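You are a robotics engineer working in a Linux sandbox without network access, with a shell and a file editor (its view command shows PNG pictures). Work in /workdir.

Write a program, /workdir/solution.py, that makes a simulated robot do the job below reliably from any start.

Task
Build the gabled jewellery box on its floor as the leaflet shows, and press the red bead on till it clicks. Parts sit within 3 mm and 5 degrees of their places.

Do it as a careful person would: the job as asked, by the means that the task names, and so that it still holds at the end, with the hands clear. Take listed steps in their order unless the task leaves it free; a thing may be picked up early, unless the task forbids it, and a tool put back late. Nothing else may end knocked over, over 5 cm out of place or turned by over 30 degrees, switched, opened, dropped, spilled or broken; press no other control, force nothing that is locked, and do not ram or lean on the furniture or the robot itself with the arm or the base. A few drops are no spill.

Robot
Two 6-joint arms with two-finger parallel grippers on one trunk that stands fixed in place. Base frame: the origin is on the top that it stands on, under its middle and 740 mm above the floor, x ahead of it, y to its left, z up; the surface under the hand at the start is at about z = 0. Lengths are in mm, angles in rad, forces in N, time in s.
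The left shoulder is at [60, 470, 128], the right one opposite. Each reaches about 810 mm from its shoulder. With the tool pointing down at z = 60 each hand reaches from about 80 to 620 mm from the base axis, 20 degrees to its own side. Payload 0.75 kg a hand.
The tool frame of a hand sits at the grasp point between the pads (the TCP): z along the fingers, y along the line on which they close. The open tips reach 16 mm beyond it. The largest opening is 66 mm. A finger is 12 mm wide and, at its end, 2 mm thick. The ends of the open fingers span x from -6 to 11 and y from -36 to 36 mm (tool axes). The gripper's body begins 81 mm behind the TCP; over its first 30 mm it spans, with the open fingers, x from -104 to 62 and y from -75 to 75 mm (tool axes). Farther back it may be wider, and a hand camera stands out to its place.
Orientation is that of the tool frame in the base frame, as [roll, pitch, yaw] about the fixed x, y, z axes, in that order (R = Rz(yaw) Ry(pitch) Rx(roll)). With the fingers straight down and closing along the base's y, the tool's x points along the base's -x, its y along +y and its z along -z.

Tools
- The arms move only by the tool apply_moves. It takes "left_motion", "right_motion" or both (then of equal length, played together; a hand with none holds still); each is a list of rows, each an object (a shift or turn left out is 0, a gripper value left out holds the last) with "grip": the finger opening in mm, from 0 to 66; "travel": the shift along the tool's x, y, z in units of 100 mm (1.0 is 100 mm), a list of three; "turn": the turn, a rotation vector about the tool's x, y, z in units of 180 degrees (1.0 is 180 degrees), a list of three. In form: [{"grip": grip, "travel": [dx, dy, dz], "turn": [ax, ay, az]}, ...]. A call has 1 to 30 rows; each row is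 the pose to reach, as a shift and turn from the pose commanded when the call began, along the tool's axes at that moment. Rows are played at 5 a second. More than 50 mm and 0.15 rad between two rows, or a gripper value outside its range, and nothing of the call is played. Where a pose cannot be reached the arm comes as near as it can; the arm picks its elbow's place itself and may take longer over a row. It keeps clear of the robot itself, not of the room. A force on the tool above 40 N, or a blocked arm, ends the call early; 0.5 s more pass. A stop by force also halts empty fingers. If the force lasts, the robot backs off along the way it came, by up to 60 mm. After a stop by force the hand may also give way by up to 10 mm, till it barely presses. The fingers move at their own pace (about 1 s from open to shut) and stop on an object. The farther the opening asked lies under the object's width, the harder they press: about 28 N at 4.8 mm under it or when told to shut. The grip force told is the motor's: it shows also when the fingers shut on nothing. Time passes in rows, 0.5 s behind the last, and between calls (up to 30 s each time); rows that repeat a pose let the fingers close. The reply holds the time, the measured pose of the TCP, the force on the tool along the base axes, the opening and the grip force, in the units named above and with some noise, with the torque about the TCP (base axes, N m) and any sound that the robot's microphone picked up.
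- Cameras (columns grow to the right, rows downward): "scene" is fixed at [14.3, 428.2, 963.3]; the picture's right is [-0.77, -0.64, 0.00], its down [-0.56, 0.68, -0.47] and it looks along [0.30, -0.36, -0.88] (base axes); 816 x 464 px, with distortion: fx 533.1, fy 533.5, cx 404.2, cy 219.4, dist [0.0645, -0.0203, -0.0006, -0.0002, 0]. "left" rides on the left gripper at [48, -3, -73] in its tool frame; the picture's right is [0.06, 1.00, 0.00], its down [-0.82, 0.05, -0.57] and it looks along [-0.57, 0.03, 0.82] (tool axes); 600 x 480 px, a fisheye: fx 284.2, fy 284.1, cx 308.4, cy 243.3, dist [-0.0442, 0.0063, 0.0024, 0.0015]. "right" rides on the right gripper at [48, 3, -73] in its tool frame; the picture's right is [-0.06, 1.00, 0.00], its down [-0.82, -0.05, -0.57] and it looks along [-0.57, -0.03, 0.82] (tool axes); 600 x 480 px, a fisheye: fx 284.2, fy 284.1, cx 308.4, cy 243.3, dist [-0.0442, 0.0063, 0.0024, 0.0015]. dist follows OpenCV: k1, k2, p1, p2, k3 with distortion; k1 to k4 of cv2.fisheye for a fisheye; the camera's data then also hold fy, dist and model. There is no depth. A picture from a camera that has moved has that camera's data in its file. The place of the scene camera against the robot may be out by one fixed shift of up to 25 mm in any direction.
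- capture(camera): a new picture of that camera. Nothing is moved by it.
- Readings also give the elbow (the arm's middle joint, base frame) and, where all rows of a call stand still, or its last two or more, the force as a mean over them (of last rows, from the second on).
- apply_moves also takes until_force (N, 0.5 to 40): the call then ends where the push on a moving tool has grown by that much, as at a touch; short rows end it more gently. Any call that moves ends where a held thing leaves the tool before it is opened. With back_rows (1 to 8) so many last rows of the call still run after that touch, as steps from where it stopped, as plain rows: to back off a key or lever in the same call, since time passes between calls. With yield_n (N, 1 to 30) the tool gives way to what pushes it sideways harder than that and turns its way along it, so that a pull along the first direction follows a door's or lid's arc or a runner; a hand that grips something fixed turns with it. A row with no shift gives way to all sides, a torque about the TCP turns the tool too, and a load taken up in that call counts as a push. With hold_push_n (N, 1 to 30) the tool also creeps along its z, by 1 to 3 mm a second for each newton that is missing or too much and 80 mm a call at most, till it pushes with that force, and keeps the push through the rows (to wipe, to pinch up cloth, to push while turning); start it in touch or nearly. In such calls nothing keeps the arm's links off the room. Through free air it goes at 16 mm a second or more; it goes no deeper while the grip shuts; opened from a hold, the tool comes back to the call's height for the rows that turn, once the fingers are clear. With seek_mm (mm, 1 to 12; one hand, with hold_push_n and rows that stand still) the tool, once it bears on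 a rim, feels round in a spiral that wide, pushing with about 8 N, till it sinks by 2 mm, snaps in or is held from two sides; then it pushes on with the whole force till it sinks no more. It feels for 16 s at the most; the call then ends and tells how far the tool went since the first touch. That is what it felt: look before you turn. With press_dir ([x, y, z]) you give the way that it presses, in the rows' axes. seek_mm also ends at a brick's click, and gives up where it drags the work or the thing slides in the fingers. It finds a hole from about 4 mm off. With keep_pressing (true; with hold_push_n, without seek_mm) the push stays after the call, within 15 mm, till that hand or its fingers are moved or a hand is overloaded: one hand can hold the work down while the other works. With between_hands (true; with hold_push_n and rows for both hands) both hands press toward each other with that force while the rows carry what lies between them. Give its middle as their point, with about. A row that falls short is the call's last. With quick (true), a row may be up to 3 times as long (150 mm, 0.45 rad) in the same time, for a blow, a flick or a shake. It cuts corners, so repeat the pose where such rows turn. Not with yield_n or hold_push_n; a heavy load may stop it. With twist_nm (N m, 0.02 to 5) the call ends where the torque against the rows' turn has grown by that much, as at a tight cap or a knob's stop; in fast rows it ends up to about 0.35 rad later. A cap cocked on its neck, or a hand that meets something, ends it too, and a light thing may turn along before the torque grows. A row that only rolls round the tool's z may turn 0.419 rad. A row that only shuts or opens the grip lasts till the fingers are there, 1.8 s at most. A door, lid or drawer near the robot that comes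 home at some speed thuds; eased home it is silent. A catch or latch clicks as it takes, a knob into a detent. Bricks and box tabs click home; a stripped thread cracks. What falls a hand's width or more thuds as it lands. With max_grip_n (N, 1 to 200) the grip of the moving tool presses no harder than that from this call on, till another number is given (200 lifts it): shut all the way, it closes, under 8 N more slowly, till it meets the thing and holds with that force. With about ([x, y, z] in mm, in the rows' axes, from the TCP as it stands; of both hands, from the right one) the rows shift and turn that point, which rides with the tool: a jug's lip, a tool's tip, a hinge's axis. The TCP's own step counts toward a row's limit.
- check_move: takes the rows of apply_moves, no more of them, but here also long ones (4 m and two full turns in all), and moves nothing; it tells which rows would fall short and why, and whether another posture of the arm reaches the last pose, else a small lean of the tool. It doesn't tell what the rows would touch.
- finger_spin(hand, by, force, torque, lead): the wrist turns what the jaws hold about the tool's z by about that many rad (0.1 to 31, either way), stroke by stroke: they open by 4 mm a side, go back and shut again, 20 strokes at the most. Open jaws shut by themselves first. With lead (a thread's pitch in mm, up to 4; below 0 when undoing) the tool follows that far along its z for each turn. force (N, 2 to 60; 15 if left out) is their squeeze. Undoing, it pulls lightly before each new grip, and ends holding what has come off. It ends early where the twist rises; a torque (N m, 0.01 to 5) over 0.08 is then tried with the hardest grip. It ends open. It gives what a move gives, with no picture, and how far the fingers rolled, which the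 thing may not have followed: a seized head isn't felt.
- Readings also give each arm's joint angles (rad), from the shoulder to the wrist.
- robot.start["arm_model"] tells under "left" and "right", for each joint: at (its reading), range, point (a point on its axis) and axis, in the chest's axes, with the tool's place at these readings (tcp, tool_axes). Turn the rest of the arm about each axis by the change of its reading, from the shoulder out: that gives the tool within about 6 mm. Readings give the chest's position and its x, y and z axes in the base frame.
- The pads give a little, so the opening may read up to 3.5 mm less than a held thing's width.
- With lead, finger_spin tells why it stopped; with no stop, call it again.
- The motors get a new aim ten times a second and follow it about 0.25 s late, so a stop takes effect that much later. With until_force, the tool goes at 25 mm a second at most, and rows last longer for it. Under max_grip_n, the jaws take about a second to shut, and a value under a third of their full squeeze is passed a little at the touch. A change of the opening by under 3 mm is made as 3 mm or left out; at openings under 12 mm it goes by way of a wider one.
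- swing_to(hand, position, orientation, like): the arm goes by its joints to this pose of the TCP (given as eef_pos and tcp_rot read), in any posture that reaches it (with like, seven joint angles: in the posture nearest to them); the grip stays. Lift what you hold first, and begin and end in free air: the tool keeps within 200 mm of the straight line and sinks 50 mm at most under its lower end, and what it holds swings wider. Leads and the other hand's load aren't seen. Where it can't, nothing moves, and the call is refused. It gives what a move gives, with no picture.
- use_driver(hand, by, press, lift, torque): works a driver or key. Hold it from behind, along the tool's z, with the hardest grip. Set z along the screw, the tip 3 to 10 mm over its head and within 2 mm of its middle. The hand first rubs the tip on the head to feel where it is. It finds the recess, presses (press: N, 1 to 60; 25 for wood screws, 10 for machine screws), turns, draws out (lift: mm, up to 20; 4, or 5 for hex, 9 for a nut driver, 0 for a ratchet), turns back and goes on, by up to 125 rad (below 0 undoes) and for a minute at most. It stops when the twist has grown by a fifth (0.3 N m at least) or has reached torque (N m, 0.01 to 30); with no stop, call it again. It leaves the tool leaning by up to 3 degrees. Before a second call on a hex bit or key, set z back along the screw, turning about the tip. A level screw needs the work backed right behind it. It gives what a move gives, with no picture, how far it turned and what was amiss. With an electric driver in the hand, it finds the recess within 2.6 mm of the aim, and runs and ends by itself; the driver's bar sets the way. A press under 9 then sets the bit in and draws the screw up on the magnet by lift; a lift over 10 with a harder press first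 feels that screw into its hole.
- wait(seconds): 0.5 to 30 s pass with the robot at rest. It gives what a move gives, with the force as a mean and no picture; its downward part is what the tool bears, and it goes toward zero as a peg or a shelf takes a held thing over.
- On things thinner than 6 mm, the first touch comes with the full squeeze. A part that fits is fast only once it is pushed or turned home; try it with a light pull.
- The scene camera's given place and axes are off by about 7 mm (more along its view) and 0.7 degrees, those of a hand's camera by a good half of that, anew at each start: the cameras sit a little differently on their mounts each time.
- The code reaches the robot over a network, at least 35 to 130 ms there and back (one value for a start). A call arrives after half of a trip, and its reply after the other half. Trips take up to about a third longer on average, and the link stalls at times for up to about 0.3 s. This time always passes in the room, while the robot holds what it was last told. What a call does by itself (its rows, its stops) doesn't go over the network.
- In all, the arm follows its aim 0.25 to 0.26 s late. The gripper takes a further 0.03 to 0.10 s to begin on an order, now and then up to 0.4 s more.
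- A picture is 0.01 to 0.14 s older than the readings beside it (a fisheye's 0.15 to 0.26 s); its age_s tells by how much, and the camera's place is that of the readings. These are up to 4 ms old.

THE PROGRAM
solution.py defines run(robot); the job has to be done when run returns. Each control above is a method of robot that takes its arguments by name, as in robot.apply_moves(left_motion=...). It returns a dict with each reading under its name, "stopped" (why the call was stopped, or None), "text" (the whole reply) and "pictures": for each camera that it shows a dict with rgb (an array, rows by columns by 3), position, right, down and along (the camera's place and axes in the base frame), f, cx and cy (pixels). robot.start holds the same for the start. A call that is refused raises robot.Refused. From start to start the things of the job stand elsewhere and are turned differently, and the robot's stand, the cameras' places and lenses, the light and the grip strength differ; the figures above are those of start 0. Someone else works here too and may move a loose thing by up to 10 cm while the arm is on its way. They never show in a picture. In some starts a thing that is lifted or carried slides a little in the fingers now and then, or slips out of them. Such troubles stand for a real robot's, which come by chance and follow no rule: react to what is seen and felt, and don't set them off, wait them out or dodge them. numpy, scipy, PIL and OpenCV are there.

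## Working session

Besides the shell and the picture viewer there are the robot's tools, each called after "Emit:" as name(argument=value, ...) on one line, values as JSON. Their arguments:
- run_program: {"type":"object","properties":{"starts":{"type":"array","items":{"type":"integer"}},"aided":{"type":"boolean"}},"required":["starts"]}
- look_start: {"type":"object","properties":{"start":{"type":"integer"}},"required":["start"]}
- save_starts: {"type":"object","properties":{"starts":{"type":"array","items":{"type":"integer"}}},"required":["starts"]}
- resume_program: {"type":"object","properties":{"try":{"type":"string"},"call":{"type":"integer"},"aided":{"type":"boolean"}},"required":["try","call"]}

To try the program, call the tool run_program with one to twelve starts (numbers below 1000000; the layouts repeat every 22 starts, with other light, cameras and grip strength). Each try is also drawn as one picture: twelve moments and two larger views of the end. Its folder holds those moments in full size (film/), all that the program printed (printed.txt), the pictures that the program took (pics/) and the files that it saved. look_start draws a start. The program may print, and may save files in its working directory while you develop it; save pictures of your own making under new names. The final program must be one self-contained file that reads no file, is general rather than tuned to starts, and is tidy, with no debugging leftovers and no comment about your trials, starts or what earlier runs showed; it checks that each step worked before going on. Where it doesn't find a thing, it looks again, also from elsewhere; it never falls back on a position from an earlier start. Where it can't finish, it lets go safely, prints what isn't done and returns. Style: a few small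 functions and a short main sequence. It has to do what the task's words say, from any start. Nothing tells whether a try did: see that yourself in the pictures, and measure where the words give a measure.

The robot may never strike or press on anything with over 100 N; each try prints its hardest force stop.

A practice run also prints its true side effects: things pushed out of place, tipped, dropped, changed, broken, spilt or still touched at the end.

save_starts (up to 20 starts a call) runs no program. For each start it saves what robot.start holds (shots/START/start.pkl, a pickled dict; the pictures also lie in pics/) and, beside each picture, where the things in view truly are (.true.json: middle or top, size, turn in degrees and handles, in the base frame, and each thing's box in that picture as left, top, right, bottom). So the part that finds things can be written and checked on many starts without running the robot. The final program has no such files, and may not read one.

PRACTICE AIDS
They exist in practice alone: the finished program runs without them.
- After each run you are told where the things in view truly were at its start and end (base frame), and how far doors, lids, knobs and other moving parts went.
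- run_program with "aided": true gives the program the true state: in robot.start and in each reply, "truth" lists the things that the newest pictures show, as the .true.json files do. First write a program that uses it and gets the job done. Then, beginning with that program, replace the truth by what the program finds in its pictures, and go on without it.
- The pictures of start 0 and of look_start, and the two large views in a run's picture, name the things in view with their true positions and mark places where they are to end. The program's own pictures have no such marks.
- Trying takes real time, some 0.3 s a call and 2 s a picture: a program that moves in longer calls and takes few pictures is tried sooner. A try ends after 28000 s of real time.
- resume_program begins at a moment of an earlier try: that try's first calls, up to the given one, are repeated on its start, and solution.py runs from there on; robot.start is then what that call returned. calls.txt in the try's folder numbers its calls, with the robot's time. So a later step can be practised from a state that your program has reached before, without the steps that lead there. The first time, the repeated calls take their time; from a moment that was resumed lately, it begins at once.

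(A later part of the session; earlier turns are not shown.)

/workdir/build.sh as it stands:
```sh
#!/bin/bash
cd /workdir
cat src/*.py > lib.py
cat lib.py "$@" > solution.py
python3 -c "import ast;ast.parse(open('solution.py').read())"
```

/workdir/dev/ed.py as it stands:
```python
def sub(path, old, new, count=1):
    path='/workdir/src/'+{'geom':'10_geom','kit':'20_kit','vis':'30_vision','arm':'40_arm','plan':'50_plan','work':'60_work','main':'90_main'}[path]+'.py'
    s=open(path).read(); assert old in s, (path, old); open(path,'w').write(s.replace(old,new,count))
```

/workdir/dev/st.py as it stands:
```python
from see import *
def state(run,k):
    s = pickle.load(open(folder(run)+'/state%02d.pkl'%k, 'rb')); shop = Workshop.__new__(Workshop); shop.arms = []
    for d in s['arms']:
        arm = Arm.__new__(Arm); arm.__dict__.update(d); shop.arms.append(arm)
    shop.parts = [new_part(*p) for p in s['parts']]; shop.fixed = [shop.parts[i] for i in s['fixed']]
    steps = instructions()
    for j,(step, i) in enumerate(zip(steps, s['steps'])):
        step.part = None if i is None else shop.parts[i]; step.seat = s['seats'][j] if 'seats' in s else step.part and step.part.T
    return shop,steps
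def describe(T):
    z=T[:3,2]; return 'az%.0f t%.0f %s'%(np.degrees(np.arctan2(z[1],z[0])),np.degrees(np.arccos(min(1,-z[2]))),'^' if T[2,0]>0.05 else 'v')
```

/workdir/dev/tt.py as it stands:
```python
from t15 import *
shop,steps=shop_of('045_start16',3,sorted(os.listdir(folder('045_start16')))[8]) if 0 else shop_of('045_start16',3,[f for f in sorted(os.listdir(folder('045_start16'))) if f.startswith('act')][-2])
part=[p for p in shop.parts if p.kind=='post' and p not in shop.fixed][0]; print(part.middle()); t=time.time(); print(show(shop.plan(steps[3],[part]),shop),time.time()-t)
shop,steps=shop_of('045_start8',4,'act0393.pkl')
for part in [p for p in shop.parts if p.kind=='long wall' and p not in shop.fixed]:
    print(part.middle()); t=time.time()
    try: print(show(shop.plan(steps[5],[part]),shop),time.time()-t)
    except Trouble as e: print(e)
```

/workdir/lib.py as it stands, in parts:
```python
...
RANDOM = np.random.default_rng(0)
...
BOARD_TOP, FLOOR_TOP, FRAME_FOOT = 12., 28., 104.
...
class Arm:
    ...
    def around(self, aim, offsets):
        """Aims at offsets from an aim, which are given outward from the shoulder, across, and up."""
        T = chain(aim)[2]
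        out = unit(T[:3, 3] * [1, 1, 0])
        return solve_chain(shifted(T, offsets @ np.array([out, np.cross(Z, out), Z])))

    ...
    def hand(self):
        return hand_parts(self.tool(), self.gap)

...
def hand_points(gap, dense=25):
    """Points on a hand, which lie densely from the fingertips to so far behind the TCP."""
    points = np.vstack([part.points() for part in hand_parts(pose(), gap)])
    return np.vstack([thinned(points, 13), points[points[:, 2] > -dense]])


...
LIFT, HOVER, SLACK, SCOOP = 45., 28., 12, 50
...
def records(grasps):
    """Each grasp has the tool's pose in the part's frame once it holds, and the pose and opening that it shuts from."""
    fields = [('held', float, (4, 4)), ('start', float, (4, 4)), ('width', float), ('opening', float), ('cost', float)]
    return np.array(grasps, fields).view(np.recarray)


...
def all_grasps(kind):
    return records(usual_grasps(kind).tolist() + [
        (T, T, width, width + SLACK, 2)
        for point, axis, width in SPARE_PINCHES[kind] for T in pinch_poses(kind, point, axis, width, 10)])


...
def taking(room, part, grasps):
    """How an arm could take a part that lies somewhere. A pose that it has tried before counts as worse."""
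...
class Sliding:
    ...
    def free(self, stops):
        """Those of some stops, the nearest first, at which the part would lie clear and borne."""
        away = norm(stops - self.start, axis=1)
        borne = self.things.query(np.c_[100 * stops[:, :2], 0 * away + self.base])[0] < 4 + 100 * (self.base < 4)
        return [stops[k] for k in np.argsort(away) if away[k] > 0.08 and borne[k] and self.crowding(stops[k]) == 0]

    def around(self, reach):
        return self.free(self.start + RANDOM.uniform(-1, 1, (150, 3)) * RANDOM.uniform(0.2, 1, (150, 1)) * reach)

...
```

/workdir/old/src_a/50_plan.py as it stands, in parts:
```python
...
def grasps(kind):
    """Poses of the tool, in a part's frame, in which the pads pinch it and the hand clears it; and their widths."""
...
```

```bash
cd /workdir/dev && export OMP_NUM_THREADS=1 && cat > e1.py <<'E'
from ed import sub
sub('plan',"""    hand = hand_points(opening, 85)
    tips, rest = np.vstack([hand[hand[:, 2] > -5] * [1, share, 1] for share in (1, 0.7, 0.4, 0.1)]), hand[hand[:, 2] <= -5]
""","""    hand, shutting = hand_points(opening, 85), (1, 0.7, 0.4, 0.1) if opening == SCOOP else (1,)
    tips, rest = np.vstack([hand[hand[:, 2] > -5] * [1, share, 1] for share in shutting]), hand[hand[:, 2] <= -5]
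""")
sub('plan',"""        return self.free(self.start + RANDOM.uniform(-1, 1, (150, 3)) * RANDOM.uniform(0.2, 1, (150, 1)) * reach)""",
"""        return self.free(self.start + RANDOM.uniform(-1, 1, (200, 3)) * RANDOM.choice((0.15, 0.5, 1), (200, 3)) * reach)""")
sub('plan',"""@functools.cache
def scoops(kind):""","""@functools.cache
def narrow_grasps(kind):
    return records([(T, T, width, width + SLACK / 2, cost + 2) for T, _, width, _, cost in all_grasps(kind).tolist()])


@functools.cache
def scoops(kind):""")
sub('plan',"""    return [taking(room, part, grasps) for room in rooms for grasps in (all_grasps(part.kind), scoops(part.kind)) if len(grasps)]""",
"""    choices = [grasps(part.kind) for grasps in (all_grasps, narrow_grasps, scoops)]
    return [taking(room, part, grasps) for room in rooms for grasps in choices if len(grasps)]""")
sub('plan',"""        if grasp.cost and kind != 'bead'""","""        if grasp.cost == 2 and kind != 'bead'""")
sub('plan',"""    if part.kind in ('post', 'gable') or sliding.base > BOARD_TOP + 4:
        ends = sliding.around((0.9, 0.9, 0.9))[:45:3] + ends
""","""    if part.kind in ('post', 'gable') or sliding.base > BOARD_TOP + 4:
        ends = some_of(sliding.around(0.9), 20) + ends
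""")
sub('plan',"""*detours[::len(detours) // 20 + 1]]""","""*detours]""")
sub('plan',"""detours = sliding.around((1.5, 2.5, 1))""","""detours = some_of(sliding.around((1.5, 2.5, 1)), 20)""")
sub('plan',"""    some = np.flatnonzero(np.isfinite(costs) & (held[:, :3, 2] @ poses[0, 2, :3] < 0.3))
    some = some[::len(some) // 30 + 1]
""","""    some = some_of(np.flatnonzero(np.isfinite(costs) & (held[:, :3, 2] @ poses[0, 2, :3] < 0.3)), 30)
""")
sub('geom',"""def farthest_first(""","""def some_of(items, most):
    return items[::len(items) // most + 1]


def farthest_first(""")
E
python3 e1.py && ../build.sh; python3 tt.py; (timeout 200 python3 t15.py 044_start27 > /tmp/a.txt & timeout 200 python3 t15.py 044_start30 > /tmp/b.txt; wait); tail -3 /tmp/a.txt; tail -3 /tmp/b.txt
```

```text
[ 69.51 189.97  27.42]
hold left from az-33 t1 v pad [ 0.  0. 10.]   c3.52 6.360341310501099
[-133.  -205.    49.5]
seat right from az90 t15 v pad [ 0.  0. 60.]  -> [-41.   0.  66.] az90 t15 v c0.03 0.195235013961792
[-86.74  12.55  26.62]
hold left from az-79 t58 v pad [ 0. -1. 73.] SCOOP 33  c6.42 1.9853630065917969
13 panel seat left from az-11 t12 v pad [ 3.  0. 16.]  -> [-34.   0. 143.] az0 t50 v c0.68 0.1s ['0.7', '0.1']
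14 beam seat right from az150 t10 v pad [ 0.  0. 10.]  -> [  0.   0. 170.] az90 t10 v c1.03 0.3s ['0.4', '0.3']
15 bead seat left from az-85 t30 v pad [ 0.  0. 12.]  -> [  0.   0. 180.] az-60 t30 v c1.23 0.2s ['0.7', '0.1']
13 panel seat left from az-0 t25 v pad [ 3.  0. 16.]  -> [-34.   0. 143.] az0 t70 v c0.48 0.1s ['0.4', '0.1']
14 beam seat right from az-0 t28 v pad [ 0.  0. 11.]  -> [  0.   0. 170.] az90 t20 v c0.89 0.2s ['0.4', '0.4']
15 bead seat left from az-111 t30 v pad [ 0.  0. 12.]  -> [  0.   0. 180.] az-60 t30 v c1.85 0.1s ['1.3', '0.1']
```

```bash
cd /workdir && export OMP_NUM_THREADS=1
cat > dev/cfg.py <<'E'
RESUME, LAST, STOP, MOST = None, 16, False, 45
E
./build.sh dev/cfg.py dev/hook.py && cd dev && timeout 560 python3 mock.py 1 2 2>&1 | tail -5; cd ..; cat > dev/cfg.py <<'E'
RESUME, LAST, STOP, MOST = None, 16, False, 24
SEED, DROPS = 3, [(0,1,2,3),(4,5),(6,7),(8,9),(10,11),(12,13,14),(15,)]
E
./build.sh dev/cfg.py dev/hook.py dev/x_drop2.py
```

```text
FAILED 126 Enough()
```

Emit:
run_program(starts=[1,8,16,18])

```text
start 1: the program ran to its end; ended at 2346 s after 1591 calls; force stops 0; side effects: none; picture: runs/046_start1/film.png
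truly, at the start (base frame, mm): grooved post middle [434.0, 312.0, 60.0], turned -90.0 degrees; grooved post middle [376.0, 312.0, 60.0], turned -90.0 degrees; grooved post middle [318.0, 312.0, 60.0], turned -90.0 degrees; grooved post middle [260.0, 312.0, 60.0], turned -90.0 degrees; long wall middle [264.0, -275.0, 50.0], turned -90.0 degrees; short wall middle [264.0, -422.0, 50.0], turned -90.0 degrees; long wall middle [206.0, -275.0, 50.0], turned -90.0 degrees; short wall middle [206.0, -422.0, 50.0], turned -90.0 degrees; ring insert middle [380.0, -235.0, 38.0], turned 8.0 degrees; eaves frame middle [412.0, 170.0, 24.0], turned -90.0 degrees; pointed gable middle [334.0, -422.0, 45.0], turned -90.0 degrees; pointed gable middle [409.0, -422.0, 45.0], turned -90.0 degrees; roof panel middle [303.0, 170.0, 25.0], turned -90.0 degrees; roof panel middle [215.0, 170.0, 25.0], turned -90.0 degrees; ridge beam middle [150.0, -131.0, 20.0], turned -31.0 degrees; ridge bead middle [105.0, 198.0, 8.0], turned -140.0 degrees
truly, at the end (base frame, mm): grooved post middle [381.0, 9.0, 64.0], turned 0.0 degrees; grooved post middle [298.0, -150.0, 64.0], turned -179.0 degrees; grooved post middle [299.0, 10.0, 64.0], turned 90.0 degrees; grooved post middle [380.0, -151.0, 64.0], turned -90.0 degrees; short wall middle [340.0, 9.0, 66.0], turned 0.0 degrees; long wall middle [298.0, -71.0, 66.0], turned -90.0 degrees; short wall middle [339.0, -150.0, 66.0], turned -1.0 degrees; eaves frame middle [339.0, -71.0, 116.0], turned -90.0 degrees; pointed gable middle [339.0, -133.0, 137.0], turned 0.0 degrees; roof panel middle [374.0, -72.0, 143.0], turned 90.0 degrees; roof panel middle [305.0, -71.0, 143.0], turned -90.0 degrees; ridge beam middle [339.0, -72.0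, 170.0], turned -90.0 degrees; ridge bead middle [339.0, -72.0, 179.0], turned -74.0 degrees; beech block middle [234.0, -645.0, 14.0], turned -90.0 degrees; stain bottle middle [114.0, -632.0, 39.0], turned -90.0 degrees; wax brush middle [119.0, -712.0, 45.0], turned -90.0 degrees
drop post; post: left the tool (practice)
drop long wall; long wall: left the tool (practice)
drop short wall; short wall: left the tool (practice)
insert: stopped (right hand): the held thing left the tool; the commanded pose is now the measured one
drop gable; gable: left the tool (practice)
gable: the gable is not where it was
drop panel; panel: left the tool (practice)
drop bead; bead: left the tool (practice)
The box is built and its bead is pressed on.
calls 1587 2345.9

start 8: the program ran to its end; ended at 1483 s after 886 calls; force stops 0; side effects: none; picture: runs/046_start8/film.png
truly, at the start (base frame, mm): grooved post middle [484.0, 312.0, 60.0], turned -90.0 degrees; grooved post middle [426.0, 312.0, 60.0], turned -90.0 degrees; grooved post middle [368.0, 312.0, 60.0], turned -90.0 degrees; grooved post middle [310.0, 312.0, 60.0], turned -90.0 degrees; long wall middle [314.0, -275.0, 50.0], turned -90.0 degrees; short wall middle [314.0, -422.0, 50.0], turned -90.0 degrees; long wall middle [256.0, -275.0, 50.0], turned -90.0 degrees; short wall middle [256.0, -422.0, 50.0], turned -90.0 degrees; ring insert middle [423.0, -274.0, 38.0], turned 142.0 degrees; eaves frame middle [462.0, 170.0, 24.0], turned -90.0 degrees; pointed gable middle [384.0, -422.0, 45.0], turned -90.0 degrees; pointed gable middle [459.0, -422.0, 45.0], turned -90.0 degrees; roof panel middle [353.0, 170.0, 25.0], turned -90.0 degrees; roof panel middle [189.0, -1.0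, 13.0], turned 92.0 degrees; ridge beam middle [220.0, -156.0, 22.0], turned 1.0 degrees; ridge bead middle [225.0, 280.0, 20.0], turned 169.0 degrees
truly, at the end (base frame, mm): grooved post middle [430.0, -150.0, 64.0], turned -90.0 degrees; grooved post middle [430.0, 10.0, 64.0], turned 1.0 degrees; grooved post middle [347.0, 9.0, 64.0], turned 90.0 degrees; grooved post middle [348.0, -150.0, 64.0], turned -180.0 degrees; long wall middle [347.0, -71.0, 66.0], turned 90.0 degrees; short wall middle [389.0, 9.0, 66.0], turned 1.0 degrees; long wall middle [430.0, -70.0, 66.0], turned -90.0 degrees; short wall middle [199.0, -223.0, 10.0], turned 164.0 degrees; ring insert middle [425.0, -270.0, 38.0], turned 141.0 degrees; eaves frame middle [462.0, 170.0, 24.0], turned -90.0 degrees; pointed gable middle [384.0, -422.0, 45.0], turned -90.0 degrees; pointed gable middle [459.0, -422.0, 45.0], turned -90.0 degrees; roof panel middle [353.0, 170.0, 25.0], turned -90.0 degrees; roof panel middle [189.0, -1.0, 13.0], turned 92.0 degrees; ridge beam middle [217.0, -151.0, 22.0], turned -8.0 degrees; ridge bead middle [225.0, 280.0, 20.0], turned 170.0 degrees
drop post; post: left the tool (practice)
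post: the post is not where it was
post: the post is not where it was
post: the post is not where it was
post: the post is not where it was
post: the post is not where it was
drop long wall; long wall: left the tool (practice)
drop short wall; short wall: left the tool (practice)
short wall: the short wall is out of reach
short wall: the short wall is out of reach
short wall: the short wall is out of reach
short wall: the short wall is out of reach
short wall: the short wall is out of reach
short wall: the short wall is out of reach
short wall: the short wall is out of reach
short wall: the short wall is out of reach
short wall: the short wall is out of reach
short wall: the short wall is out of reach
short wall: the short wall is out of reach
FAILED 878 Enough()

start 16: the program ran to its end; ended at 3032 s after 1887 calls; force stops 0; side effects: none; picture: runs/046_start16/film.png
truly, at the start (base frame, mm): grooved post middle [434.0, 312.0, 60.0], turned -90.0 degrees; grooved post middle [376.0, 312.0, 60.0], turned -90.0 degrees; grooved post middle [318.0, 312.0, 60.0], turned -90.0 degrees; grooved post middle [260.0, 312.0, 60.0], turned -90.0 degrees; long wall middle [264.0, -275.0, 50.0], turned -90.0 degrees; short wall middle [264.0, -422.0, 50.0], turned -90.0 degrees; long wall middle [206.0, -275.0, 50.0], turned -90.0 degrees; short wall middle [206.0, -422.0, 50.0], turned -90.0 degrees; ring insert middle [360.0, -284.0, 38.0], turned -84.0 degrees; eaves frame middle [412.0, 170.0, 24.0], turned -90.0 degrees; pointed gable middle [334.0, -422.0, 45.0], turned -90.0 degrees; pointed gable middle [409.0, -422.0, 45.0], turned -90.0 degrees; roof panel middle [303.0, 170.0, 25.0], turned -90.0 degrees; roof panel middle [124.0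, 66.0, 19.0], turned -105.0 degrees; ridge beam middle [128.0, -224.0, 17.0], turned -61.0 degrees; ridge bead middle [245.0, 183.0, 20.0], turned -171.0 degrees
truly, at the end (base frame, mm): grooved post middle [384.0, -147.0, 66.0], turned -90.0 degrees; grooved post middle [293.0, -147.0, 65.0], turned 179.0 degrees; grooved post middle [294.0, 14.0, 65.0], turned 89.0 degrees; short wall middle [340.0, 14.0, 66.0], turned -180.0 degrees; long wall middle [293.0, -67.0, 66.0], turned -90.0 degrees; short wall middle [338.0, -146.0, 66.0], turned -180.0 degrees; ring insert middle [340.0, -66.0, 54.0], turned -91.0 degrees; eaves frame middle [350.0, -67.0, 118.0], turned -90.0 degrees; pointed gable middle [348.0, -129.0, 140.0], turned 0.0 degrees; pointed gable middle [349.0, -5.0, 140.0], turned 0.0 degrees; roof panel middle [239.0, -67.0, 22.0], turned -90.0 degrees; roof panel middle [383.0, -67.0, 146.0], turned 90.0 degrees; ridge beam middle [125.0, -220.0, 17.0], turned -61.0 degrees; ridge bead middle [245.0, 187.0, 20.0], turned -171.0 degrees; jewellery box floor middle [338.0, -67.0, 20.0], turned -90.0 degrees; jewellery kit board middle [323.0, -66.0, 12.0], turned -90.0 degrees
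drop post; post: left the tool (practice)
post: the post is not where it was
post: the post is not where it was
drop long wall; long wall: left the tool (practice)
drop short wall; short wall: left the tool (practice)
drop insert; insert: left the tool (practice)
drop gable; gable: left the tool (practice)
drop panel; panel: left the tool (practice)
panel: the panel does not go in
panel: the panel is not where it was
panel: the panel is not where it was
panel: the panel is not where it was
FAILED 1882 Enough()

start 18: the program ran to its end; ended at 1220 s after 740 calls; force stops 0; side effects: none; picture: runs/046_start18/film.png
truly, at the start (base frame, mm): grooved post middle [434.0, 312.0, 60.0], turned -90.0 degrees; grooved post middle [376.0, 312.0, 60.0], turned -90.0 degrees; grooved post middle [318.0, 312.0, 60.0], turned -90.0 degrees; grooved post middle [260.0, 312.0, 60.0], turned -90.0 degrees; long wall middle [264.0, -275.0, 50.0], turned -90.0 degrees; short wall middle [264.0, -422.0, 50.0], turned -90.0 degrees; long wall middle [206.0, -275.0, 50.0], turned -90.0 degrees; short wall middle [206.0, -422.0, 50.0], turned -90.0 degrees; ring insert middle [381.0, -246.0, 38.0], turned 173.0 degrees; eaves frame middle [418.0, 162.0, 24.0], turned 88.0 degrees; pointed gable middle [334.0, -422.0, 45.0], turned -90.0 degrees; pointed gable middle [409.0, -422.0, 45.0], turned -90.0 degrees; roof panel middle [303.0, 170.0, 25.0], turned -90.0 degrees; roof panel middle [114.0, 218.0, 13.0], turned 104.0 degrees; ridge beam middle [161.0, -99.0, 20.0], turned -120.0 degrees; ridge bead middle [245.0, 128.0, 20.0], turned 177.0 degrees
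truly, at the end (base frame, mm): grooved post middle [380.0, 10.0, 64.0], turned 0.0 degrees; grooved post middle [298.0, 11.0, 64.0], turned 90.0 degrees; grooved post middle [297.0, -149.0, 64.0], turned 180.0 degrees; grooved post middle [380.0, -150.0, 64.0], turned -90.0 degrees; long wall middle [380.0, -70.0, 66.0], turned -90.0 degrees; short wall middle [339.0, -87.0, 31.0], turned 3.0 degrees; long wall middle [297.0, -70.0, 66.0], turned -90.0 degrees; short wall middle [206.0, -422.0, 50.0], turned -90.0 degrees; ring insert middle [381.0, -246.0, 38.0], turned 173.0 degrees; eaves frame middle [418.0, 162.0, 24.0], turned 88.0 degrees; pointed gable middle [334.0, -422.0, 45.0], turned -90.0 degrees; pointed gable middle [409.0, -422.0, 45.0], turned -90.0 degrees; roof panel middle [303.0, 170.0, 25.0], turned -90.0 degrees; roof panel middle [114.0, 218.0, 13.0], turned 104.0 degrees; ridge beam middle [161.0, -99.0, 20.0], turned -120.0 degrees; ridge bead middle [245.0, 128.0, 20.0], turned 177.0 degrees
drop post; post: left the tool (practice)
drop long wall; long wall: left the tool (practice)
drop short wall; short wall: left the tool (practice)
short wall: the short wall is out of reach
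short wall: the short wall is not where it was
short wall: the short wall is out of reach
short wall: the short wall is out of reach
short wall: the short wall is out of reach
short wall: the short wall is out of reach
short wall: the short wall is out of reach
short wall: the short wall is out of reach
short wall: the short wall is out of reach
FAILED 738 Enough()
```

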